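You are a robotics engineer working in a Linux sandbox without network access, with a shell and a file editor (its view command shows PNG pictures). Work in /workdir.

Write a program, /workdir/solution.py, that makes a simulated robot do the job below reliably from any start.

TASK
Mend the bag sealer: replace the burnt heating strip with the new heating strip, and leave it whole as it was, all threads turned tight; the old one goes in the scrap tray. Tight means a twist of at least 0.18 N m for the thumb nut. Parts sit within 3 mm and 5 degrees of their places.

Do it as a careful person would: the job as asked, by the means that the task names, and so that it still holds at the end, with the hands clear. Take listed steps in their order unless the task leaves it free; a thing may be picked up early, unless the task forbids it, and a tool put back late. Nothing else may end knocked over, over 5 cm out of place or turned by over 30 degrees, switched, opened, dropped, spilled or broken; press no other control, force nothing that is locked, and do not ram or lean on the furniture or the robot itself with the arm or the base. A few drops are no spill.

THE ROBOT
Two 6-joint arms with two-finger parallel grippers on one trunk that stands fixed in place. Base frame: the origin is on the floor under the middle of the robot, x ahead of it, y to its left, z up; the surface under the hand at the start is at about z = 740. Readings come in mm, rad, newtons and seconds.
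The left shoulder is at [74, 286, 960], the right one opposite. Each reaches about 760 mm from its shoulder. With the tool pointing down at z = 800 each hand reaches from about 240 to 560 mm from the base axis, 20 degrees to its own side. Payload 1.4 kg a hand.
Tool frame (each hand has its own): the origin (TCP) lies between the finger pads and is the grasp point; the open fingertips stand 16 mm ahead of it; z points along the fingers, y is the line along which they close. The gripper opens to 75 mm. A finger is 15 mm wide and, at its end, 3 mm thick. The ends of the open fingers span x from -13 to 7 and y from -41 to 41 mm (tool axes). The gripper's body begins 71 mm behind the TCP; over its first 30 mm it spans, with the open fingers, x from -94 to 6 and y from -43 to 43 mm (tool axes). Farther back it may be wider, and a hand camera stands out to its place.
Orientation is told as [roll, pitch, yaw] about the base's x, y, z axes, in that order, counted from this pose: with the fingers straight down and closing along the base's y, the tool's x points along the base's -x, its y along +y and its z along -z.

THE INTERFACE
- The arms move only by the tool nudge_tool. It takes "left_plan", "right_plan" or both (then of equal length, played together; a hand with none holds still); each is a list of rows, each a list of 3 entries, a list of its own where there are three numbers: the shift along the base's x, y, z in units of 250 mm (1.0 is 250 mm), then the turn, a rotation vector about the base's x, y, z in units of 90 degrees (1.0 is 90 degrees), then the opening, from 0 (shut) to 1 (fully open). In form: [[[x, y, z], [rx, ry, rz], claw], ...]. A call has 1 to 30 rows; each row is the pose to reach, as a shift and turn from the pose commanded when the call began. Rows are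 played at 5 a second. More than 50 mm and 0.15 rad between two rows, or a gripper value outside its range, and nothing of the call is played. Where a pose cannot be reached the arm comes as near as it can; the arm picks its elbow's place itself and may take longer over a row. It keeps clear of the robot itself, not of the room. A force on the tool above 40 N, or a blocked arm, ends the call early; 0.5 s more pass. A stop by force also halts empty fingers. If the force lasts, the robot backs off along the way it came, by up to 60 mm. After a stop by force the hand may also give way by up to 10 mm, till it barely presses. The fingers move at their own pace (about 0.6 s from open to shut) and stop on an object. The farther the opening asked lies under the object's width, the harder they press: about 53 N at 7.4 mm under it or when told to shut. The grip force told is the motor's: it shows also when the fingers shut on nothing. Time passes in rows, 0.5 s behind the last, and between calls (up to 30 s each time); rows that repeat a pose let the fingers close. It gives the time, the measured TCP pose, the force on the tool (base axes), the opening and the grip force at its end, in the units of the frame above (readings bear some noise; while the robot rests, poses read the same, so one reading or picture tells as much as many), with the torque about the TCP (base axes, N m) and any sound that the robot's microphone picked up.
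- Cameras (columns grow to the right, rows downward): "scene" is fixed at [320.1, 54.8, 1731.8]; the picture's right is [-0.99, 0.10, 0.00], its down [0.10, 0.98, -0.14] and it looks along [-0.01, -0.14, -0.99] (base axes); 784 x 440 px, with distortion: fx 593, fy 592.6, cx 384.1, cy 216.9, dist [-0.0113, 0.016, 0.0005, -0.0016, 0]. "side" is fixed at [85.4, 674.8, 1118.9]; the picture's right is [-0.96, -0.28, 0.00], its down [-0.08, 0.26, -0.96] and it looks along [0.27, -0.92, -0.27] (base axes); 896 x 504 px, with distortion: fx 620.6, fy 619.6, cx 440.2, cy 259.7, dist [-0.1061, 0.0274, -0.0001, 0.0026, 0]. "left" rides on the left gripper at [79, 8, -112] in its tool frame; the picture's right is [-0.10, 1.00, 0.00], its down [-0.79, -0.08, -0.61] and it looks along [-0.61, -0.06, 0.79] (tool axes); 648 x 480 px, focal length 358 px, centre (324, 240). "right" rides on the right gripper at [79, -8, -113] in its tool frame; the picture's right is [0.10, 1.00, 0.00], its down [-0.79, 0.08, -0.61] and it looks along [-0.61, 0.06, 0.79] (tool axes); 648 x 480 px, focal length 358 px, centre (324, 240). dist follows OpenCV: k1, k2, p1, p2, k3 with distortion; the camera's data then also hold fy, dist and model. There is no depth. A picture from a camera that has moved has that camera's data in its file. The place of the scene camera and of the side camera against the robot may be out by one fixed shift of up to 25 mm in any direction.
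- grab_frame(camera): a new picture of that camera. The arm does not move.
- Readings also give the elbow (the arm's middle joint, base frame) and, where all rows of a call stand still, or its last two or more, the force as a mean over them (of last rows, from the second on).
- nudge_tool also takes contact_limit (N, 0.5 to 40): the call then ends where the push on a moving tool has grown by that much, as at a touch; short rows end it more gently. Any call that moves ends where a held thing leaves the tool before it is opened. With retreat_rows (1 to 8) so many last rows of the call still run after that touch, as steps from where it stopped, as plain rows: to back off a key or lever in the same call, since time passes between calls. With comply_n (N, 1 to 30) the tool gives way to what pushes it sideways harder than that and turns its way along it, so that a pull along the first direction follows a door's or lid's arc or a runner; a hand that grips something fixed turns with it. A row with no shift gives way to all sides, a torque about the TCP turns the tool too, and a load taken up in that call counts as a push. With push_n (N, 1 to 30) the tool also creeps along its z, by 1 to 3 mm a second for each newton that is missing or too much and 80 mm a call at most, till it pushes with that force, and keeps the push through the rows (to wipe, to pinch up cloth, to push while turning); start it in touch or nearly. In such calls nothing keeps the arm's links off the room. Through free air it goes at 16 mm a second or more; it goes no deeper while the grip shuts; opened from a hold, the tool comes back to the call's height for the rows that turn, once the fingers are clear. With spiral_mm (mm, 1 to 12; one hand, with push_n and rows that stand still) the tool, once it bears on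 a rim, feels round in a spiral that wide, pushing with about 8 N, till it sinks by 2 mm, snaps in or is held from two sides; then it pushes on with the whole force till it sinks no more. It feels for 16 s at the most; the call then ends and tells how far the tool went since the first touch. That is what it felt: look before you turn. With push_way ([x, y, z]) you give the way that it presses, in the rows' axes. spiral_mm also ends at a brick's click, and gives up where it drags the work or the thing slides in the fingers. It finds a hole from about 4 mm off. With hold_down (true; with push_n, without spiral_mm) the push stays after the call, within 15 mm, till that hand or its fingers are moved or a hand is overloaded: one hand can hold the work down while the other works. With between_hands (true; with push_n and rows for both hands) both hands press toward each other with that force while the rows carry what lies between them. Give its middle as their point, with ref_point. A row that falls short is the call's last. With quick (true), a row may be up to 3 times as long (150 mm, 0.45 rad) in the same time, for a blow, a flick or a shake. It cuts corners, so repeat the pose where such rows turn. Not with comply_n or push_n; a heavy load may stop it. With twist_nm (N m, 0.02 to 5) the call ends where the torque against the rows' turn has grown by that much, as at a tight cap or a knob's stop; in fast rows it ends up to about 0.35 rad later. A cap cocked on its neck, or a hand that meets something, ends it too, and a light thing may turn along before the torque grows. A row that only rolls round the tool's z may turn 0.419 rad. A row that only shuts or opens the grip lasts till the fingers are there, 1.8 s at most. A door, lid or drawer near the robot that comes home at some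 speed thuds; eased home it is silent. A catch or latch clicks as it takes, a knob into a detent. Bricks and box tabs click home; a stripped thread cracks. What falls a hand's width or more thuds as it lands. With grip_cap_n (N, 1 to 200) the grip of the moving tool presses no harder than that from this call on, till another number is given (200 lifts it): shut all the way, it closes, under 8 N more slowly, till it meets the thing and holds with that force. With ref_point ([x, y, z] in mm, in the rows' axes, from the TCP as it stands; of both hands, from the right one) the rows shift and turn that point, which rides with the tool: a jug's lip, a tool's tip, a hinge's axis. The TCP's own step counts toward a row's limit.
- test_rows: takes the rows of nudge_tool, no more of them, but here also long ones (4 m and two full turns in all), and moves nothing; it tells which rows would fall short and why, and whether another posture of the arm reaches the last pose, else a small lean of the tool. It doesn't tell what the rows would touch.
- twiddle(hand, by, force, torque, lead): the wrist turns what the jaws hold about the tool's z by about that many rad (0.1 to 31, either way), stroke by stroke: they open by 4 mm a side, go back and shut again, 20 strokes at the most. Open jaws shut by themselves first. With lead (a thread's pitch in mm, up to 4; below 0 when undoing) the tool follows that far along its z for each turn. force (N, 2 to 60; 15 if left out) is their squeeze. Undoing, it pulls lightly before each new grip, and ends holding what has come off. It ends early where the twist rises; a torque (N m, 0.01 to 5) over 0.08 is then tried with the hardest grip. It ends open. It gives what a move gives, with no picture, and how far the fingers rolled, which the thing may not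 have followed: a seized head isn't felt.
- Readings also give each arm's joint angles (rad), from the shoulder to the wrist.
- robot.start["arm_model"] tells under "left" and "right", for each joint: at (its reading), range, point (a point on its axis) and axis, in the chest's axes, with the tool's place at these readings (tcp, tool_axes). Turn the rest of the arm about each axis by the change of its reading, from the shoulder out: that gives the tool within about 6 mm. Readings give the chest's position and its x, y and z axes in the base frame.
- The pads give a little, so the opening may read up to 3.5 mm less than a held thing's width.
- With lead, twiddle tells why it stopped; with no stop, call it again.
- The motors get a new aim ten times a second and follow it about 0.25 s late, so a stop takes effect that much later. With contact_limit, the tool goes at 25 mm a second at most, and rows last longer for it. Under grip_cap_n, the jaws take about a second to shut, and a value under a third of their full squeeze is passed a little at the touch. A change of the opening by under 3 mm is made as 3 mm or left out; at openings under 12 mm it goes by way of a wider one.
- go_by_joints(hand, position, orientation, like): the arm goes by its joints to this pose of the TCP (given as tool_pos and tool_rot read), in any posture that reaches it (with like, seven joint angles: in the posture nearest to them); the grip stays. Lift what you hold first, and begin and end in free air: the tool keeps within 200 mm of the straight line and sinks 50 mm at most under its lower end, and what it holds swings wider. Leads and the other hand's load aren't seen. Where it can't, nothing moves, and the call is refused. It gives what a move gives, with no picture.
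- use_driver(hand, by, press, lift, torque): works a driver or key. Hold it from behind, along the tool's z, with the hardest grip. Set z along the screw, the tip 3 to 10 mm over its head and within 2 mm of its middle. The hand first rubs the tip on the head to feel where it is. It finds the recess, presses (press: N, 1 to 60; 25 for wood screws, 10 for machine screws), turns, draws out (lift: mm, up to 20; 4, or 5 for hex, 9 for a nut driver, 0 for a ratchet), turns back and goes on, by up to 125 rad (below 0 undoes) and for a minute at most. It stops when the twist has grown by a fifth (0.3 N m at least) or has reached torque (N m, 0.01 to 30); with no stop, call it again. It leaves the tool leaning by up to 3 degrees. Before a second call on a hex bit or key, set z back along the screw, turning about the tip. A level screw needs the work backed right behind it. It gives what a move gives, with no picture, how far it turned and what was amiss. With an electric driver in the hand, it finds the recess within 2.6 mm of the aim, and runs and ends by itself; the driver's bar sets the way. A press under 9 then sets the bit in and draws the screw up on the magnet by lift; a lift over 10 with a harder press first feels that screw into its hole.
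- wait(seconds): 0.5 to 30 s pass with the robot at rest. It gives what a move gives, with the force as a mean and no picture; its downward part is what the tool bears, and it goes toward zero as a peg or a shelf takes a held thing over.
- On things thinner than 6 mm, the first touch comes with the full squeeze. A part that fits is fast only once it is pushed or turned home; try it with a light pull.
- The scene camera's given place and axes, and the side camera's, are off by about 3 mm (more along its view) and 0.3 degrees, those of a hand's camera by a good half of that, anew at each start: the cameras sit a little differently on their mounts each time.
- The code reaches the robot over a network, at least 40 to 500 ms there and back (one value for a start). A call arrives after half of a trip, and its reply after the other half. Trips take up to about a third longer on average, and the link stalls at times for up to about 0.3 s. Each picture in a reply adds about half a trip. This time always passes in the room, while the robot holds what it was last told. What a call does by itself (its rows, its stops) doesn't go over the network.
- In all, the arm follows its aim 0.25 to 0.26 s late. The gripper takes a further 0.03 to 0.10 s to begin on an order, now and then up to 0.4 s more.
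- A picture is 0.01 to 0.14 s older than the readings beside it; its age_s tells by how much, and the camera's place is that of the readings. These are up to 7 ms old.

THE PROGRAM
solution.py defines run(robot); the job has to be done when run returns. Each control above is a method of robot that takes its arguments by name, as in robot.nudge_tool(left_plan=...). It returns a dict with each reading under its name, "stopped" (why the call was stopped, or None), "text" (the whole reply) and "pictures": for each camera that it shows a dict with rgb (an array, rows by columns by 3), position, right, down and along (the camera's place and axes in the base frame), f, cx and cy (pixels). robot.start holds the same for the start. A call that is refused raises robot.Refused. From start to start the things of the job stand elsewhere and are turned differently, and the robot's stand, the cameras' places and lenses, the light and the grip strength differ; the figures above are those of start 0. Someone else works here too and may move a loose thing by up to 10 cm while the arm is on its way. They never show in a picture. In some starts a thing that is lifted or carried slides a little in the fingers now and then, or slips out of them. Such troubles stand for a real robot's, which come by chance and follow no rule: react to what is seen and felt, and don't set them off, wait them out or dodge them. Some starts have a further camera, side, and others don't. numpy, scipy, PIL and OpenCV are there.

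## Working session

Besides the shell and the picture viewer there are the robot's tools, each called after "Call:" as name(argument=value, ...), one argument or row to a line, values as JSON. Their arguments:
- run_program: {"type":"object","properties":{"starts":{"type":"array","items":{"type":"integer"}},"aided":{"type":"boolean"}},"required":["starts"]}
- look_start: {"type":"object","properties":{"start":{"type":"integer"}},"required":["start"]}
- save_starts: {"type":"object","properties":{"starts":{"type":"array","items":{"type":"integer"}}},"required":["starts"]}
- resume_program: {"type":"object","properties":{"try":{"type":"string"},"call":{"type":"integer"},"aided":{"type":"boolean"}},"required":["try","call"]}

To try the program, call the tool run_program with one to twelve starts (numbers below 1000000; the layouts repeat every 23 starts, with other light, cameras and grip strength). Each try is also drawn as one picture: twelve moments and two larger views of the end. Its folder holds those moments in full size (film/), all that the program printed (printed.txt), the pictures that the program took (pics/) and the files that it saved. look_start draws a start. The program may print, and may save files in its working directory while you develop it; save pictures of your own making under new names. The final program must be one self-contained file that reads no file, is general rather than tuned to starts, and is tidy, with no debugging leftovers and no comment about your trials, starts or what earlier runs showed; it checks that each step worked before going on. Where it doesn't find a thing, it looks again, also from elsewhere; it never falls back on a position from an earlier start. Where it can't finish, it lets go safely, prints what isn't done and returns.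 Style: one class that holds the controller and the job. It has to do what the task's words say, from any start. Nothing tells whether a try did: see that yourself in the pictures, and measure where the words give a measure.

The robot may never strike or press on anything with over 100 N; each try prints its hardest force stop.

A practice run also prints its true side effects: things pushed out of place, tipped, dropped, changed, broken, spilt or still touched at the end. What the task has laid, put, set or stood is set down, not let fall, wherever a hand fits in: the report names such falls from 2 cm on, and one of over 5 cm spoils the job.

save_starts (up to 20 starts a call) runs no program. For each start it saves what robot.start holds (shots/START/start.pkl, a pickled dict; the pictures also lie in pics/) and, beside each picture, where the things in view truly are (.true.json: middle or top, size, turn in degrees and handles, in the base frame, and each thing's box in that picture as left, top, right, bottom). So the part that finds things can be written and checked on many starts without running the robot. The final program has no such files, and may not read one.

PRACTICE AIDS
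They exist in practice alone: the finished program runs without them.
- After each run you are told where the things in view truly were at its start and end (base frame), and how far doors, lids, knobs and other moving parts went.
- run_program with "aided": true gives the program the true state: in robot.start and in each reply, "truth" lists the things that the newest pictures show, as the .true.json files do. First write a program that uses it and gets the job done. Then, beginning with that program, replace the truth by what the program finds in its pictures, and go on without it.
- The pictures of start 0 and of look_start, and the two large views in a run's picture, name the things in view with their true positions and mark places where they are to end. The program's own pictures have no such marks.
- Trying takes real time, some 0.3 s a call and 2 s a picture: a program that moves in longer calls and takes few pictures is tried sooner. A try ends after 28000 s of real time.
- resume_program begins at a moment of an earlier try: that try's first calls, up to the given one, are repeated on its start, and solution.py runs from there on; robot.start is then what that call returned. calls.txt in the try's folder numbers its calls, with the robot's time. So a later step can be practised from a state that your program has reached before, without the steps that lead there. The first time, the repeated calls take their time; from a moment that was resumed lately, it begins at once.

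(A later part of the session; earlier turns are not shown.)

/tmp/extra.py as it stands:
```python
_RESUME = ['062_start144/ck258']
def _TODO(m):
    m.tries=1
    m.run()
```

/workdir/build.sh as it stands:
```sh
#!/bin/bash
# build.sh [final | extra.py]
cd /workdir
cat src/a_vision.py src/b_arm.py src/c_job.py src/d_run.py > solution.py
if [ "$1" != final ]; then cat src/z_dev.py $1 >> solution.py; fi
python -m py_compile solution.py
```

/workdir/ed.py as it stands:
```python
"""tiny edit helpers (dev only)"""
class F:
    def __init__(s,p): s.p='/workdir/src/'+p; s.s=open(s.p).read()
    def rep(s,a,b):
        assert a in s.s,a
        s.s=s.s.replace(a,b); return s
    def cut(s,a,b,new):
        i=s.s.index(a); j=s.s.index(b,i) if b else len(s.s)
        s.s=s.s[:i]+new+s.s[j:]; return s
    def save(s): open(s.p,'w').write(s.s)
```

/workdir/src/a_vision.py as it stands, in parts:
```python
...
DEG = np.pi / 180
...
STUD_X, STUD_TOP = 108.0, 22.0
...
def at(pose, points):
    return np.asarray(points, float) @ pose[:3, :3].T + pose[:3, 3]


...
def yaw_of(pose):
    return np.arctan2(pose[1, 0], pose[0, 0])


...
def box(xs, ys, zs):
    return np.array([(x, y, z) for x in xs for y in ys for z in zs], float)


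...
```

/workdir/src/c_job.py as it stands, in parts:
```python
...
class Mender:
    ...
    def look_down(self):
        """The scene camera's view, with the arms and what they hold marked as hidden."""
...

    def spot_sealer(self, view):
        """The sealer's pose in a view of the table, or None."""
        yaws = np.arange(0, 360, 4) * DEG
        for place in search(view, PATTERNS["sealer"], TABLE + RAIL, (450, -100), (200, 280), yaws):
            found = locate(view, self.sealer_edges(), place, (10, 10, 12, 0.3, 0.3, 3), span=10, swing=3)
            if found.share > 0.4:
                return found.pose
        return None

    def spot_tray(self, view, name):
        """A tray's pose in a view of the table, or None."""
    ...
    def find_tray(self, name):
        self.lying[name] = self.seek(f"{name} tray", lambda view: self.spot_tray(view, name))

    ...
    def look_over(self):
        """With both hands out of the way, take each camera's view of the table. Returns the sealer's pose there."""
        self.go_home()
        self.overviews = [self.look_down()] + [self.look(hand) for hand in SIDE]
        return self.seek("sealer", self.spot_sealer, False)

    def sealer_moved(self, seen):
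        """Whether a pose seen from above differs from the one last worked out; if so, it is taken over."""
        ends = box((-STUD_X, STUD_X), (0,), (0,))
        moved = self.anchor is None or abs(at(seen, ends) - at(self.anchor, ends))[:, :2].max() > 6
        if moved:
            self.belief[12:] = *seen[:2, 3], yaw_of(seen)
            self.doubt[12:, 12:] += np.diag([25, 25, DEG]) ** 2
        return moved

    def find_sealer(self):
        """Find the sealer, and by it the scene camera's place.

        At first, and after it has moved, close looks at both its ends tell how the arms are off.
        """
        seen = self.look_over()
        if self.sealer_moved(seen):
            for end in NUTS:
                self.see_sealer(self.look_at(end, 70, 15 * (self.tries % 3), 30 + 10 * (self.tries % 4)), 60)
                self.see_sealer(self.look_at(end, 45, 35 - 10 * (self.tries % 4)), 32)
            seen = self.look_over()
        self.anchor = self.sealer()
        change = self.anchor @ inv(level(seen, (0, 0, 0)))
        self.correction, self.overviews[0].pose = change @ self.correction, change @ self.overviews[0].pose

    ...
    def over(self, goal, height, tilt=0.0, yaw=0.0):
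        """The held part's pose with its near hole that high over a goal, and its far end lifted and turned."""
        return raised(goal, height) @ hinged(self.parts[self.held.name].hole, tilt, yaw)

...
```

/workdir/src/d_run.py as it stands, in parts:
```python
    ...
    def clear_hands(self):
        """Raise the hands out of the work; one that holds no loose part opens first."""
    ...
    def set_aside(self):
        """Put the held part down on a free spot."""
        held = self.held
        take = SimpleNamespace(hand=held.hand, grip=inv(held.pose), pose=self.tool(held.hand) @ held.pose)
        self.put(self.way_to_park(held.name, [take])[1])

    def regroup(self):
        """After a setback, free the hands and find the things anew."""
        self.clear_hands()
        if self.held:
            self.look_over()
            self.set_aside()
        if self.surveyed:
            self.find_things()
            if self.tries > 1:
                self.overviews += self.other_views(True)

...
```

```bash
cd /workdir && cat src/a_vision.py
```

```text
"""Replace the heating strip of an impulse bag sealer with two soft arms.

Poses are 4 x 4 matrices in the base frame, in mm. A part's own frame lies in the
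middle of its top face, x along the part; the sealer's lies on its rail, x away from
the hinge.
"""
from contextlib import suppress
from functools import partial
from itertools import chain, islice, product, takewhile, tee
from types import SimpleNamespace

import cv2
import numpy as np
from scipy.spatial.transform import Rotation

DEG = np.pi / 180
UP = np.array([0.0, 0.0, 1.0])

# Sizes of the things.
TABLE = 740.0
RAIL = 77.0                  # the sealer's rail over the table
STUD_X, STUD_TOP = 108.0, 22.0
PITCH, THREAD = 0.8, 5.2     # a nut comes off its thread this high over its seat

# Weights of red, green, blue and the brightest of them that are higher inside an edge than outside it.
METAL, BLUE, BRASS, BROWN = (1, 0, -0.5, 0), (-1, 0, 1, 0), (0.5, 0.5, -1, 0), (1, 0, -1, 0)
CREAM, RIBBON, EYELET, DARK = (1, 0.3, -1, 0), (-1, -0.3, 1, 0), (0, 0, -1, 0), (0, 0, 0, -1)
ANY = (0, 0, 0, 0)           # an edge that may show as any change of colour


# ---------------------------------------------------------------- geometry

def turn(vector):
    return cv2.Rodrigues(np.array(vector, float))[0]


def turn_of(matrix):
    return Rotation.from_matrix(matrix).as_rotvec()


def frame(point=(0, 0, 0), axes=None):
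    pose = np.eye(4)
    pose[:3, 3] = point
    if axes is not None:
        pose[:3, :3] = axes
    return pose


def flat(point, yaw):
    return frame(point, turn([0, 0, yaw]))


def inv(pose):
    return frame(-pose[:3, :3].T @ pose[:3, 3], pose[:3, :3].T)


def at(pose, points):
    return np.asarray(points, float) @ pose[:3, :3].T + pose[:3, 3]


def twist(pose):
    return np.r_[pose[:3, 3], turn_of(pose[:3, :3])]


def yaw_of(pose):
    return np.arctan2(pose[1, 0], pose[0, 0])


def level(pose, about):
    """The level pose that agrees with a slightly tilted one at a point of its own."""
    return flat(at(pose, about), yaw_of(pose)) @ frame(np.negative(about))


def wrap(angle):
    return (angle + np.pi) % (2 * np.pi) - np.pi


def ramp(value, low, high):
    return np.clip((value - low) / (high - low), 0, 1).astype(np.float32)


def box(xs, ys, zs):
    return np.array([(x, y, z) for x in xs for y in ys for z in zs], float)


def drum(x, radius, zs):
    return np.array([(x + radius * np.cos(a), radius * np.sin(a), z)
                     for a in np.arange(12) * 30 * DEG for z in zs])


# ---------------------------------------------------------------- pictures

def make_view(picture):
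    """A picture with its colour cast and brightness evened out, and its camera."""
    rgb = np.asarray(picture["rgb"], np.float32)
    some = rgb[::4, ::4].reshape(-1, 3)
    some = some[(np.ptp(some, axis=1) < 0.25 * some.max(1)) & (some.max(1) < 245)]
    grey = np.median(some[some.sum(1) >= np.median(some.sum(1))], axis=0)
    rgb = cv2.GaussianBlur(rgb * (160 / grey).astype(np.float32), (0, 0), 0.7)
    axes = np.column_stack([picture["right"], picture["down"], picture["along"]])
    return SimpleNamespace(
        rgb=rgb, tones=np.dstack([rgb, rgb.max(-1)]),
        pose=frame(picture["position"], Rotation.from_matrix(axes).as_matrix()),
        focal=np.array([picture["f"], picture.get("fy", picture["f"])]),
        centre=np.array([picture["cx"], picture["cy"]]) - 0.5,
        dist=picture.get("dist"),
        blind=np.pad(np.zeros(np.subtract(rgb.shape[:2], 12), np.uint8), 6, constant_values=1))


def project(view, points):
    local = at(inv(view.pose), points)
    xy = local[..., :2] / np.maximum(local[..., 2:], 1.0)
    if view.dist is not None:
        k1, k2, p1, p2, k3 = view.dist
        xy = np.clip(xy, -1.3, 1.3)
        x, y, r2 = xy[..., 0], xy[..., 1], (xy ** 2).sum(-1)
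        gain = 1 + k1 * r2 + k2 * r2 ** 2 + k3 * r2 ** 3
        xy = np.stack([x * gain + 2 * p1 * x * y + p2 * (r2 + 2 * x * x),
                       y * gain + 2 * p2 * x * y + p1 * (r2 + 2 * y * y)], -1)
    return view.centre + view.focal * xy


def rays_of(view):
    """The way in which each pixel of a camera without distortion looks."""
    pixels = np.moveaxis(np.indices(view.blind.shape)[::-1], 0, -1)
    return np.dstack([(pixels - view.centre) / view.focal, np.ones(view.blind.shape)]) @ view.pose[:3, :3].T


def sample(image, pixels, outside=0, how=cv2.INTER_LINEAR):
    pixels = np.clip(pixels, -99, 9999).astype(np.float32)
    return cv2.remap(image, pixels[..., 0], pixels[..., 1], how, borderValue=(outside,) * 4)


def covered(mask, pixels, outside=True):
    return sample(mask, pixels, int(outside), cv2.INTER_NEAREST) > 0


def shade(view, hulls, margin=2):
    """The pixels that the given convex bodies cover."""
    mask = np.zeros_like(view.blind)
    for points in hulls:
        corners = np.clip(project(view, points), -9999, 9999).round().astype(np.int32)
        cv2.fillConvexPoly(mask, cv2.convexHull(corners), 1)
    return cv2.dilate(mask, np.ones((2 * margin + 1,) * 2, np.uint8))


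def finger_hulls(width):
    """Points around each finger and the gripper's body, in the tool frame."""
    finger = np.array([(7, 0, 16), (-3, 0, 16), (7, 3, 16), (-3, 3, 16), (-55, 0, -32), (-55, 14, -32),
                       (7, 0, -60), (7, 38, -58), (7, 30, -36), (-60, 0, -60), (-60, 38, -58)], float)
    finger[:, 1] += width / 2
    return [finger, finger * (1, -1, 1), box((-94, 8), (-62, 62), (-90, -60))]


def colours(rgb):
    """How much each pixel looks like each material, from 0 to 1."""
    r, g, b = np.moveaxis(rgb, -1, 0)
    red, yellow, blue, light = (r - g) / (r + 10), (g - b) / (g + 10), (b - r) / (b + 10), (r + g + b) / 3
    peak, tint = rgb.max(-1), np.ptp(rgb, axis=-1) / (light + 25)
    grey, window = ramp(tint, 0.34, 0.22), np.ones((11, 11), np.uint8)
    ridge = light / (cv2.morphologyEx(light, cv2.MORPH_OPEN, window) + 1)
    groove = peak / (cv2.morphologyEx(peak, cv2.MORPH_CLOSE, window) + 1)
    bright = ramp(light / (cv2.blur(light, window.shape) + 1), 1.0, 1.2) * ramp(light, 100, 130)
    return dict(
        blue=ramp(blue, 0.22, 0.42) * ramp(b - g, 0, 10),
        steel=ramp(blue, 0.03, 0.08) * ramp(blue, 0.42, 0.3) * ramp(b - g, 0, 5),
        red=ramp(red, 0.36, 0.48),
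        green=ramp((g - r) / (g + 10), 0.2, 0.35) * ramp(g - b, 0, 10),
        brown=ramp(red, 0.08, 0.16) * ramp(red, 0.48, 0.4) * ramp(yellow, 0.08, 0.18),
        brass=ramp(yellow, 0.1, 0.3) * ramp(red, 0.3, 0.22) * ramp(red, -0.08, 0.0),
        cream=bright * ramp(ridge, 1.03, 1.15) * grey,
        dark=ramp(light, 125, 90) * grey,
        burnt=ramp(groove, 0.88, 0.68) * ramp(tint, 0.5, 0.32),
        table=ramp(light, 80, 110) * grey)


def top_view(view, height, middle, half, cell):
    """The level plane at that height seen from above: places, colours, and what is seen."""
    xs, ys = (m + np.arange(-h, h + 1e-6, cell) for m, h in zip(middle, np.broadcast_to(half, 2)))
    places = np.stack([*np.meshgrid(xs, ys, indexing="ij"), np.full((len(xs), len(ys)), height)], -1)
    pixels = project(view, places)
    return places, colours(sample(view.rgb, pixels)), ~covered(view.blind, pixels)


def distinct(tried, about, apart):
    """Of many (score, pose), the best three poses that lie so far apart along their own axes."""
    best = []
    for _, pose in sorted(tried, key=lambda entry: -entry[0]):
        steps = ((at(inv(other) @ pose, about) - about) / apart for other in best)
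        if len(best) < 3 and all(np.linalg.norm(step) > 1 for step in steps):
            best.append(pose)
    return best


def search(view, pattern, height, middle, half, yaws):
    """The few places where a flat pattern fits well, the best one first."""
    cell, size = pattern.cell, pattern.size // pattern.cell * pattern.cell
    places, maps, seen = top_view(view, height, middle[:2], np.add(half, size), cell)
    seen = seen.astype(np.float32)
    u, v = np.meshgrid(*[np.arange(-size, size + 1e-6, cell)] * 2, indexing="ij")
    tried = []
    for yaw in yaws:
        x, y = u * np.cos(yaw) + v * np.sin(yaw), v * np.cos(yaw) - u * np.sin(yaw)
        score = 0
        for name, weight, zone in pattern.zones:
            inside = zone(x, y).astype(np.float32)
            there, shown = (cv2.matchTemplate(image, inside / inside.sum(), cv2.TM_CCORR)
                            for image in (maps[name] * seen, seen))
            score = score + weight * (there + 0.1 * (weight < 0)) / (shown + 0.1) * 1.1
        peaks = (score > 0.3) & (score == cv2.dilate(score, np.ones((5, 5), np.uint8)))
        tried += [(score[i, j], flat(places[i + len(u) // 2, j + len(u) // 2], yaw))
                  for i, j in np.argwhere(peaks)[np.argsort(-score[peaks])[:20]]]
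    return distinct(tried, np.zeros(3), (20, 10, 1))


def patch(a, b, x0=0):
    return lambda x, y: (abs(x - x0) <= a) & (abs(y) <= b)


def disc(radius):
    return lambda x, y: np.hypot(x, y) <= radius


def border(inner, outer):
    return lambda x, y: outer(x, y) & ~inner(x, y)


def slab(colour, a, b, rim, cell):
    """The pattern of a rectangle of one colour. A pattern's zones are (colour, weight, which x, y)."""
    return SimpleNamespace(cell=cell, size=np.hypot(a, b) + 2 * rim, zones=[
        (colour, 1, patch(a, b)), (colour, -0.7, border(patch(a, b + cell), patch(a, b + rim))),
        (colour, -0.3, border(patch(a + cell, b), patch(a + 2 * rim, b)))])


PATTERNS = dict(
    sealer=SimpleNamespace(cell=4, size=190, zones=[
        ("blue", 0.7, border(patch(140, 17), patch(130, 32))), ("blue", 0.3, patch(28, 25, -157)),
        ("blue", -0.7, patch(126, 15)), ("blue", -0.3, patch(12, 40, 152))]),
    spares=slab("green", 160, 55, 16, 4), scrap=slab("red", 160, 55, 16, 4),
    new=slab("cream", 118, 6, 12, 2.5), old=slab("burnt", 118, 6, 12, 2.5), cover=slab("brown", 92, 11, 12, 3),
    nut=SimpleNamespace(cell=1.5, size=30, zones=[
        ("dark", 0.7, border(disc(7), disc(12))), ("brass", 0.3, disc(5)), ("dark", -0.8, border(disc(19), disc(28)))]))


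# ---------------------------------------------------------------- models of edges
#
# An edge sample is (point, tangent, colour, radius of a rounded edge). Seen from the camera, the
# inside lies on the left of the tangent. A model takes the camera's place in the thing's frame
# and lists (edge samples, convex bodies that may hide them).

def line(start, end, colour, step=3.0, radius=0.0):
    start, end = np.array(start, float), np.array(end, float)
    length = np.linalg.norm(end - start)
    count = max(2, int(length / step))
    return np.array([[*start + (end - start) * (i + 0.5) / count, *(end - start) / length, *colour, radius]
                     for i in range(count)])


def outline(a, b, z, colour):
    return np.vstack([line((1 - a, -b, z), (a - 1, -b, z), colour),
                      line((a, 0.7 - b, z), (a, b - 0.7, z), colour, 1.3),
                      line((a - 1, b, z), (1 - a, b, z), colour),
                      line((-a, b - 0.7, z), (-a, 0.7 - b, z), colour, 1.3)])


def ring(x, z, radius, colour, count=24):
    return np.array([[x + radius * np.cos(a), radius * np.sin(a), z, -np.sin(a), np.cos(a), 0, *colour, 0]
                     for a in np.arange(count) * 2 * np.pi / count])


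def silhouette(edges, eye, depth):
    """The edges of a top face, with those whose wall the camera sees moved to the wall's foot."""
    edges = edges.copy()
    edges[np.cross(edges[:, 3:6], eye - edges[:, :3])[:, 2] < 0, 2] -= depth
    return edges


def nut_model(eye):
    return [(np.vstack([ring(0, 0.4, 5.3, BRASS), ring(0, 0.4, 2.6, DARK, 12),
                        silhouette(ring(0, 0, 12.7, DARK, 36), eye, 14)]), [])]


def new_strip_model(eye):
    return [(np.vstack([outline(118, 7.04, 0, CREAM), outline(100, 1.85, 0.1, RIBBON),
                        *[ring(x, 0.1, 6.1, EYELET) for x in (-STUD_X, STUD_X)]]), [])]


def old_strip_model(eye):
    return [(np.vstack([silhouette(outline(118, 7, 0, DARK), eye, 9),
                        *[ring(x, 0.1, 6, BRASS) for x in (-STUD_X, STUD_X)]]), [])]


def cover_model(eye):
    return [(outline(92.7, 11.56, 0.3, BROWN), [])]


def contour_model(corners, colour):
    """The bare outline of a convex body."""
    def model(eye):
        rays = (corners - eye)[:, :2] / np.maximum(eye[2] - corners[:, 2:], 1.0)
        path = corners[cv2.convexHull(rays.astype(np.float32), returnPoints=False)[:, 0]]
        return [(np.vstack([line(start, end, colour, max(1.3, np.linalg.norm(end - start) / 80))
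                            for start, end in zip(path, np.roll(path, -1, axis=0))]), [])]
    return model


def sealer_model(bar, nuts, untouched):
    """bar: the part that lies uppermost on the rail, if any; nuts: the top of each end's nut, or None.

    The cover has play on its studs, so its edges count only while it is untouched.
    """
    def model(eye):
        hiding = [drum(end * STUD_X, 13.5, (top - 14, top)) if top else drum(end * STUD_X, 3, (0, STUD_TOP))
                  for end, top in nuts.items()]
        groups = [(outline(92.7, 11.56, 12.3, BROWN), hiding)] if bar == "cover" and untouched else []
        foot = {None: 0, "cover": 12}.get(bar, 9)
        for end, top in nuts.items():
            low, high = (end * STUD_X, 0, foot + 1.5), (end * STUD_X, 0, STUD_TOP - 1)
            groups.append((ring(end * STUD_X, top + 0.4, 5.3, BRASS) if top else
                           np.vstack([line(low, high, BRASS, 1.2, 2.35), line(high, low, BRASS, 1.2, 2.35)]), []))
        if bar:
            hiding = hiding + [box((-123, 123), (-12.5, 12.5) if bar == "cover" else (-7.5, 7.5), (1, foot))]
        rims = [line(*[(120, 36.5 * side, -8), (-150, 36.5 * side, -8)][::side], BLUE, 5, 6)
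                for side in (-1, 1) if eye[1] * side < 42]
        if eye[0] < 130:
            rims.append(line((126, -32, -8), (126, 32, -8), BLUE, 4, 6))
        return groups + [(outline(126, 17, 0, METAL), hiding),
                         (np.vstack(rims), hiding + [box((-195, -150), (-30, 30), (0, 50))])]
    return model


def finger_model(width):
    y = width / 2
    sides = [((-4, y, 15), (-18.4, y, -1), 1.2), ((7, y + 5.2, -1), (7, y + 2.6, 13), 1.2),
             ((7, y + 2.2, 13.9), (7, y + 0.4, 13.9), 0.4)]
    edges = [line(*np.multiply((start, end), (1, side, 1))[::side], DARK, step)
             for start, end, step in sides for side in (1, -1)]
    return lambda eye: [(np.vstack(edges), [])]


# ---------------------------------------------------------------- fitting a model to a picture

def lay_out(view, model, pose):
    """A model's edge samples in the picture: pixels, outward normals and which ones can be seen."""
    groups = model(at(inv(pose), view.pose[:3, 3]))
    edges = np.vstack([group for group, _ in groups])
    points = at(pose, edges[:, :3])
    pixels = project(view, points)
    along = project(view, points + 0.5 * edges[:, 3:6] @ pose[:3, :3].T) - pixels
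    normal = along[:, ::-1] * (-1, 1) / (np.linalg.norm(along, axis=1, keepdims=True) + 1e-9)
    bulge = normal * edges[:, 10:] * view.focal[0] / np.maximum(at(inv(view.pose), points)[:, 2:], 1.0)
    pixels, first, free = pixels + bulge, 0, []
    for group, hulls in groups:
        mask = shade(view, [at(pose, hull) for hull in hulls])
        free.append(~covered(mask, pixels[None, first:first + len(group)], False)[0])
        first += len(group)
    return SimpleNamespace(points=edges[:, :3], colours=edges[:, 6:10], pixels=pixels, normal=normal, bulge=bulge,
                           free=np.concatenate(free), ends=abs(edges[:, 3]) < 0.9)


def contrast(drop, weights):
    """How strongly an edge of some colour shows in a drop of the tones across it."""
    return (drop * weights).sum(-1) if weights.any() else abs(drop).max(-1)


def balance(found, shown, ends):
    """The share of the visible edges that were found, the long ones and the ends counting alike."""
    return sum((found * shown * kind).sum(-1) / ((shown * kind).sum(-1) + 3) for kind in (ends, ~ends)) / 2


def hunt(view, model, guess, span, swing, about):
    """The best few places of a model on a grid of shifts and turns in its own plane."""
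    edges = lay_out(view, model, guess)
    step = max(1.2, np.linalg.norm(at(guess, about) - view.pose[:3, 3]) / view.focal[0] * 3, span / 20)
    shifts = np.arange(-(span // step), span // step + 1) * step
    grid = np.array([(x, y, 0) for x in shifts for y in shifts])
    soft = cv2.GaussianBlur(view.tones, (0, 0), 1.3)
    slopes = [cv2.Sobel(soft, cv2.CV_32F, *order, scale=1 / 8) for order in ((1, 0), (0, 1))]
    tried = []
    for yaw in np.arange(-swing, swing + 0.1, 1.0) * DEG:
        pose = guess @ frame(about, turn([0, 0, yaw])) @ frame(-about)
        pixels = project(view, at(pose, edges.points + grid[:, None])) + edges.bulge
        drop = -sum(sample(slope, pixels) * edges.normal[:, k, None] for k, slope in enumerate(slopes))
        shown = edges.free & ~covered(view.blind, pixels)
        scores = balance(ramp(contrast(drop, edges.colours), 1, 6), shown, edges.ends)
        tried += [(scores[i], pose @ frame(grid[i])) for i in np.argsort(-scores)[:12]]
    return distinct(tried, about, 3)


def find_edges(view, edges, reach):
    """How far along its normal each sample's edge lies in the picture, and how sharp it is."""
    steps = np.arange(-reach - 1.5, reach + 1.6, 0.5)
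    across = edges.pixels[:, None] + edges.normal[:, None] * steps[:, None]
    along = edges.normal[:, None, ::-1] * (1, -1)
    profile = sum(sample(view.tones, across + k * along, how=cv2.INTER_CUBIC) for k in (-1, 0, 1)) / 3
    fall, steps = contrast(profile[:, :-2] - profile[:, 2:], edges.colours[:, None]), steps[1:-1]
    peak = 1 + np.argmax((fall * np.exp(-0.3 * (steps / reach) ** 2))[:, 1:-1], axis=1)
    before, top, after = (fall[np.arange(len(peak)), peak + k] for k in (-1, 0, 1))
    offset = steps[peak] + 0.25 * np.clip((before - after) / np.minimum(before - 2 * top + after, -1e-6), -2, 2)
    return offset, np.where(top >= np.maximum(before, after) - 0.3, top, 0)


def fit(view, model, guess, spread, about, start, reaches=(6, 4, 3, 2, 2)):
    """Move a model from start till its edges lie on the picture's, held to guess as spread says."""
    def moved(change):
        return guess @ frame(about + change[:3], turn(change[3:])) @ frame(-about)

    def across(change):
        return (project(view, at(moved(change), edges.points)) * edges.normal).sum(1)

    spread = np.array(spread) * (1, 1, 1, DEG, DEG, DEG)
    change = twist(frame(-about) @ inv(guess) @ start @ frame(about))
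    for reach in reaches:
        edges = lay_out(view, model, moved(change))
        offset, sharp = find_edges(view, edges, reach)
        shown = edges.free & ~covered(view.blind, edges.pixels[None])[0]
        now = across(change)
        slopes = np.column_stack([(across(change + 1e-4 * e) - now) / 1e-4 for e in np.eye(6)])
        for softness in (0.6, 0.3, 0.2, 0.2):
            miss = across(change) - now - offset
            weight = shown * ramp(sharp, 3, 10) / (1 + (miss / (softness * reach)) ** 2) ** 2 / (0.3 * reach) ** 2
            stiffness = slopes.T @ (slopes * weight[:, None]) + np.diag(spread ** -2)
            change = change - np.linalg.solve(stiffness, slopes.T @ (weight * miss) + change / spread ** 2)
    good = shown & (sharp > 4) & (abs(miss) < 0.9)
    return SimpleNamespace(pose=moved(change), doubt=np.linalg.inv(stiffness),
                           share=balance(good, shown, edges.ends), visible=shown.mean())


def locate(view, model, guess, spread, about=(0, 0, 0), span=0, swing=0):
    """Find a model near a guess.

    spread: how far the guess may be off along and about its own axes (mm and degrees, turning
    about the given point); span and swing: how far to search for it in its plane.
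    """
    about = np.array(about, float)
    starts = [guess] + (hunt(view, model, guess, span, swing, about) if span else [])
    return max((fit(view, model, guess, spread, about, start) for start in starts), key=lambda found: found.share)
```

```bash
cd /workdir && cat > /tmp/e1.py <<'EOF'
import sys; sys.path.insert(0,'/workdir')
from ed import F
c=F('c_job.py')
c.rep('''    def spot_sealer(self, view):
        """The sealer's pose in a view of the table, or None."""''','''    def spot_sealer(self, view, shown=0.0):
        """The sealer's pose in a view of the table that shows at least that share of it, or None."""''')
c.rep('''            if found.share > 0.4:
                return found.pose
        return None

    def spot_tray''','''            if found.share > 0.4 and found.visible > shown:
                return found.pose
        return None

    def spot_tray''')
c.rep('''    def sealer_moved(self, seen):
        """Whether a pose seen from above differs from the one last worked out; if so, it is taken over."""
        ends = box((-STUD_X, STUD_X), (0,), (0,))
        moved = self.anchor is None or abs(at(seen, ends) - at(self.anchor, ends))[:, :2].max() > 6
        if moved:
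            self.belief[12:] = *seen[:2, 3], yaw_of(seen)
            self.doubt[12:, 12:] += np.diag([25, 25, DEG]) ** 2
        return moved
''','''    def follow_sealer(self, seen):
        """Take over the sealer's pose as seen from above, if it differs from the one last worked out."""
        ends = box((-STUD_X, STUD_X), (0,), (0,))
        if self.anchor is None or abs(at(seen, ends) - at(self.anchor, ends))[:, :2].max() > 6:
            self.anchor, self.belief[12:] = None, (*seen[:2, 3], yaw_of(seen))
            self.doubt[12:, 12:] += np.diag([25, 25, DEG]) ** 2
''')
c.rep('''        if self.sealer_moved(seen):
            for end''','''        self.follow_sealer(seen)
        if self.anchor is None:
            for end''')
c.save()
d=F('d_run.py')
d.rep('''            self.look_over()
            self.find_tray("scrap")''','''            self.follow_sealer(self.look_over())
            self.find_tray("scrap")''')
d.rep('''        self.clear_hands()
        if self.held:
            self.look_over()
            self.set_aside()
''','''        self.clear_hands()
        seen = self.spot_sealer(self.look_down(), 0.5)
        if seen is not None:
            self.follow_sealer(seen)
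        if self.held:
            self.follow_sealer(self.look_over())
            self.set_aside()
''')
d.save()
EOF
python3 /tmp/e1.py; awk 'length>120' src/[a-d]*.py; grep -n "sealer_moved" src/*.py; ./build.sh; cat fakeall.sh; cat res.sh; (time bash fakeall.sh) 2>&1 | tail -40
```

```text
for i in "0 1 2 3 4 5 6 7 8 9 10" "11 12 13 14 15 16 17 18 19 20 21 22"; do python fake.py $i > /tmp/f_${i%% *}.txt 2>&1 & done; wait; cat /tmp/f_0.txt /tmp/f_11.txt | grep -v "is mended" | uniq -c | cut -c5-250
#!/bin/bash
# res.sh "'015_start4/ck149', ..." 'python body using m'   -> builds solution.py for resume_program
cd /workdir
{ echo "_RESUME = [$1]"; echo "def _TODO(m):"; echo "$2" | sed 's/^/    /'; } > /tmp/extra.py
./build.sh /tmp/extra.py
  1 0 ok ->(315,10) ->(300,-50) cover:r0 ->(375,-95) old:r0 ->(326,146) new:r0 cover:r0 front:l25 rear:r10 t717 cpu10 leaf100
  1 1 ok ->(330,145) ->(300,-290) cover:r0 ->(390,85) old:l20 ->(383,282) new:r0 cover:r0 front:l15 rear:r0 t706 cpu10 leaf102
  1 2 ok ->(420,145) ->(300,-290) cover:r0 ->(345,-50) old:l10 ->(366,228) new:r0 cover:r0 front:l15 rear:r10 t709 cpu9 leaf103
  1 3 ok ->(360,100) ->(285,-260) cover:r0 ->(300,-410) old:r0 ->(375,-80) old:l0 ->(377,194) new:r0 cover:r0 front:l20 rear:r10 t747 cpu12 leaf102
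  1 4 ok ->(300,160) ->(300,-260) cover:r0 ->(345,-20) old:l0 ->(344,268) new:r0 cover:r0 front:l15 rear:r0 t704 cpu10 leaf999
  1 5 ok ->(300,175) ->(300,-275) cover:r0 ->(345,-35) old:l0 ->(391,277) new:r0 cover:r0 front:l15 rear:r10 t709 cpu9 leaf97
  1 6 ok ->(375,40) ->(375,-50) cover:r0 ->(240,190) old:r0 ->(300,-125) old:l0 ->(438,143) new:r0 cover:r0 front:l25 rear:r0 t736 cpu12 leaf138
  1 7 ok ->(345,25) ->(330,-50) cover:r0 ->(375,-95) old:r0 ->(364,136) new:r0 cover:r0 front:r15 rear:r0 t676 cpu8 leaf88
  1 8 ok ->(390,175) ->(330,-245) cover:r0 ->(405,-230) old:l10 ->(383,276) new:r0 cover:r0 front:l15 rear:r15 t710 cpu13 leaf999
  1 9 ok new:r24 ->(270,-155) ->(405,250) ->(255,-380) cover:r0 ->(375,55) old:r0 ->(326,144) new:r0 cover:r0 front:l15 rear:r10 t740 cpu11 leaf105
  1 10 ok ->(315,-35) ->(300,-365) cover:r0 ->(405,55) old:r0 ->(390,-260) old:r30 ->(396,159) new:r0 cover:r0 front:r15 rear:r15 t713 cpu13 leaf999
  1 11 ok ->(300,85) ->(345,-320) cover:r0 ->(330,-125) old:l10 ->(361,200) new:r0 cover:r0 front:l15 rear:r15 t686 cpu11 leaf107
  1 12 ok ->(315,70) ->(330,-5) cover:r0 ->(525,-110) old:r0 ->(319,157) new:r0 cover:r0 front:l15 rear:r0 t685 cpu15 leaf46
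  1 13 ok ->(300,85) ->(360,-290) cover:r0 ->(360,-95) old:l20 ->(385,193) new:r0 cover:r0 front:l15 rear:r15 t697 cpu9 leaf94
  1 14 ok ->(375,145) ->(315,-275) cover:r0 ->(225,-215) old:r0 ->(450,25) old:l0 ->(406,271) new:r0 cover:r0 front:l35 rear:r0 t756 cpu11 leaf999
  1 15 ok ->(330,-5) ->(240,-380) cover:r0 ->(420,70) old:r0 ->(348,146) new:r0 cover:r0 front:r15 rear:r10 t707 cpu10 leaf134
  1 16 ok ->(345,250) ->(345,-335) cover:r0 ->(345,-140) old:r0 ->(338,145) new:r0 cover:r0 front:l15 rear:r15 t678 cpu9 leaf100
  1 17 ok ->(420,370) ->(315,-200) cover:r0 ->(285,-290) old:l0 ->(461,255) new:r0 cover:r0 front:l15 rear:r10 t733 cpu16 leaf999
  1 18 ok ->(375,40) ->(300,-350) cover:r0 ->(345,-185) old:r0 ->(336,150) new:r0 cover:r0 front:r15 rear:r15 t688 cpu10 leaf999
  1 19 ok ->(345,10) ->(315,-380) cover:r0 ->(360,-200) old:r0 ->(361,126) new:r0 cover:r0 front:r15 rear:r10 t705 cpu8 leaf99
  1 20 ok ->(390,85) ->(300,-440) cover:r0 ->(240,-200) old:r0 ->(405,10) old:l0 ->(433,180) new:r0 cover:r0 front:r30 rear:r15 t733 cpu11 leaf999
  1 21 ok ->(420,250) ->(375,-275) cover:r0 ->(375,-80) old:r0 ->(347,146) new:r0 cover:r0 front:l15 rear:r10 t699 cpu9 leaf71
  1 22 ok ->(315,85) ->(315,-380) cover:r0 ->(330,-200) old:r0 ->(390,85) old:l0 ->(338,276) new:r0 cover:r0 front:l15 rear:r10 t749 cpu11 leaf82

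real	2m13.055s
user	4m8.185s
sys	0m1.298s
```

```bash
cd /workdir && ls runs/064_start150/ck*; grep -n "CHECKPOINT\|SETBACK" runs/064_start150/log.txt | head -30; sed -n 170,185p runs/064_start150/calls.txt | cut -c1-200; ./res.sh "'064_start150/ck176'" "m.run()"
```

```text
runs/064_start150/ck117.pkl
runs/064_start150/ck123.pkl
runs/064_start150/ck132.pkl
runs/064_start150/ck138.pkl
runs/064_start150/ck149.pkl
runs/064_start150/ck156.pkl
runs/064_start150/ck176.pkl
runs/064_start150/ck188.pkl
runs/064_start150/ck20.pkl
runs/064_start150/ck214.pkl
runs/064_start150/ck67.pkl
23:  34.1 #20 CHECKPOINT survey 20
82: 176.2 #67 CHECKPOINT put 67
83: 176.2 #67 CHECKPOINT unscrew 67
145: 326.5 #117 CHECKPOINT put 117
146: 326.5 #117 CHECKPOINT unscrew 117
158: 339.7 #123 CHECKPOINT lift 123
171: 354.2 #132 CHECKPOINT put 132
181: 367.2 #138 CHECKPOINT lift 138
195: 383.8 #149 CHECKPOINT put 149
207: 396.8 #156 CHECKPOINT lift 156
250: 430.7 #176 CHECKPOINT install 176
269: 452.2 #188 CHECKPOINT lift 188
274: 456.9 #190 !! SETBACK install the strip cover sits askew in the fingers
279: 464.3 #192 !! SETBACK regroup the right arm was stopped on its way
288: 477.9 #197 !! SETBACK put the right arm refused a move: row 1 steps farther than a row can; nothing moved
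296: 488.3 #202 !! SETBACK way_to_park no place to put the strip cover down
315: 534.4 #214 CHECKPOINT put 214
317: 534.4 #214 !! SETBACK find_things no free way for the right hand
324: 546.1 #217 !! SETBACK find_things the right arm was stopped on its way
331: 551.8 #220 !! SETBACK find_things the right arm was stopped on its way
336: 554.6 #221 !! SETBACK find_things the right arm was stopped on its way
170 418.7 s grab_frame
171 420.4 s nudge_tool
172 421.9 s nudge_tool
173 423.4 s nudge_tool
174 427.2 s nudge_tool
175 430.7 s nudge_tool
176 430.9 s grab_frame
177 435.1 s nudge_tool
178 438.8 s nudge_tool
179 439.0 s grab_frame
180 440.7 s nudge_tool
181 441.8 s nudge_tool
182 442.0 s grab_frame
183 443.9 s nudge_tool
184 444.0 s grab_frame
185 446.3 s nudge_tool
```

Call:
resume_program(
  try="064_start150",
  call=176,
)

```text
start 150: the program ran to its end; ended at 1013 s after 267 calls; force stops 0; side effects: none; picture: runs/065_start150/film.png
truly, at the start (base frame, mm): bag sealer middle [423.0, -94.0, 803.0], turned -104.0 degrees; new heating strip middle [257.0, -114.0, 748.0], turned -92.0 degrees; strip cover middle [434.0, -68.0, 823.0], turned -104.0 degrees; thumb nut middle [460.0, 37.0, 836.0], turned -104.0 degrees; thumb nut middle [408.0, -173.0, 836.0], turned -104.0 degrees; scrap tray top [339.0, 177.0, 744.0], turned 179.0 degrees; sealer arm middle [362.0, -362.0, 958.0], turned to 140.0 degrees (shut 0.0, open 140.0); spares tray middle [246.0, -123.0, 748.0], turned -83.0 degrees; scrap tray middle [339.0, 177.0, 748.0], turned 179.0 degrees; bag sealer leaflet middle [678.0, -103.0, 873.0], turned -77.0 degrees
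truly, at the end (base frame, mm): bag sealer middle [423.0, -94.0, 803.0], turned -103.0 degrees; new heating strip middle [434.0, -67.0, 821.0], turned -103.0 degrees; strip cover middle [434.0, -67.0, 823.0], turned -103.0 degrees; thumb nut middle [458.0, 37.0, 836.0], turned -163.0 degrees; thumb nut middle [408.0, -173.0, 836.0], turned -85.0 degrees; burnt heating strip middle [321.0, 157.0, 748.0], turned 179.0 degrees; scrap tray top [339.0, 177.0, 744.0], turned 179.0 degrees; sealer arm middle [363.0, -362.0, 958.0], turned to 140.0 degrees (shut 0.0, open 140.0); spares tray middle [244.0, -123.0, 748.0], turned -83.0 degrees; scrap tray middle [339.0, 177.0, 748.0], turned 179.0 degrees
truly, parts that move: sealer arm turns from 0 (shut) to 140 (open) degrees: 140 at the start, 140 to 140 on the way, 140 at the end
resume 064_start150/ck176.pkl 3.0
Setback: the strip cover isn't where it was.
Setback: the strip cover isn't down on both studs.
The sealer is mended.
cpu 44
```

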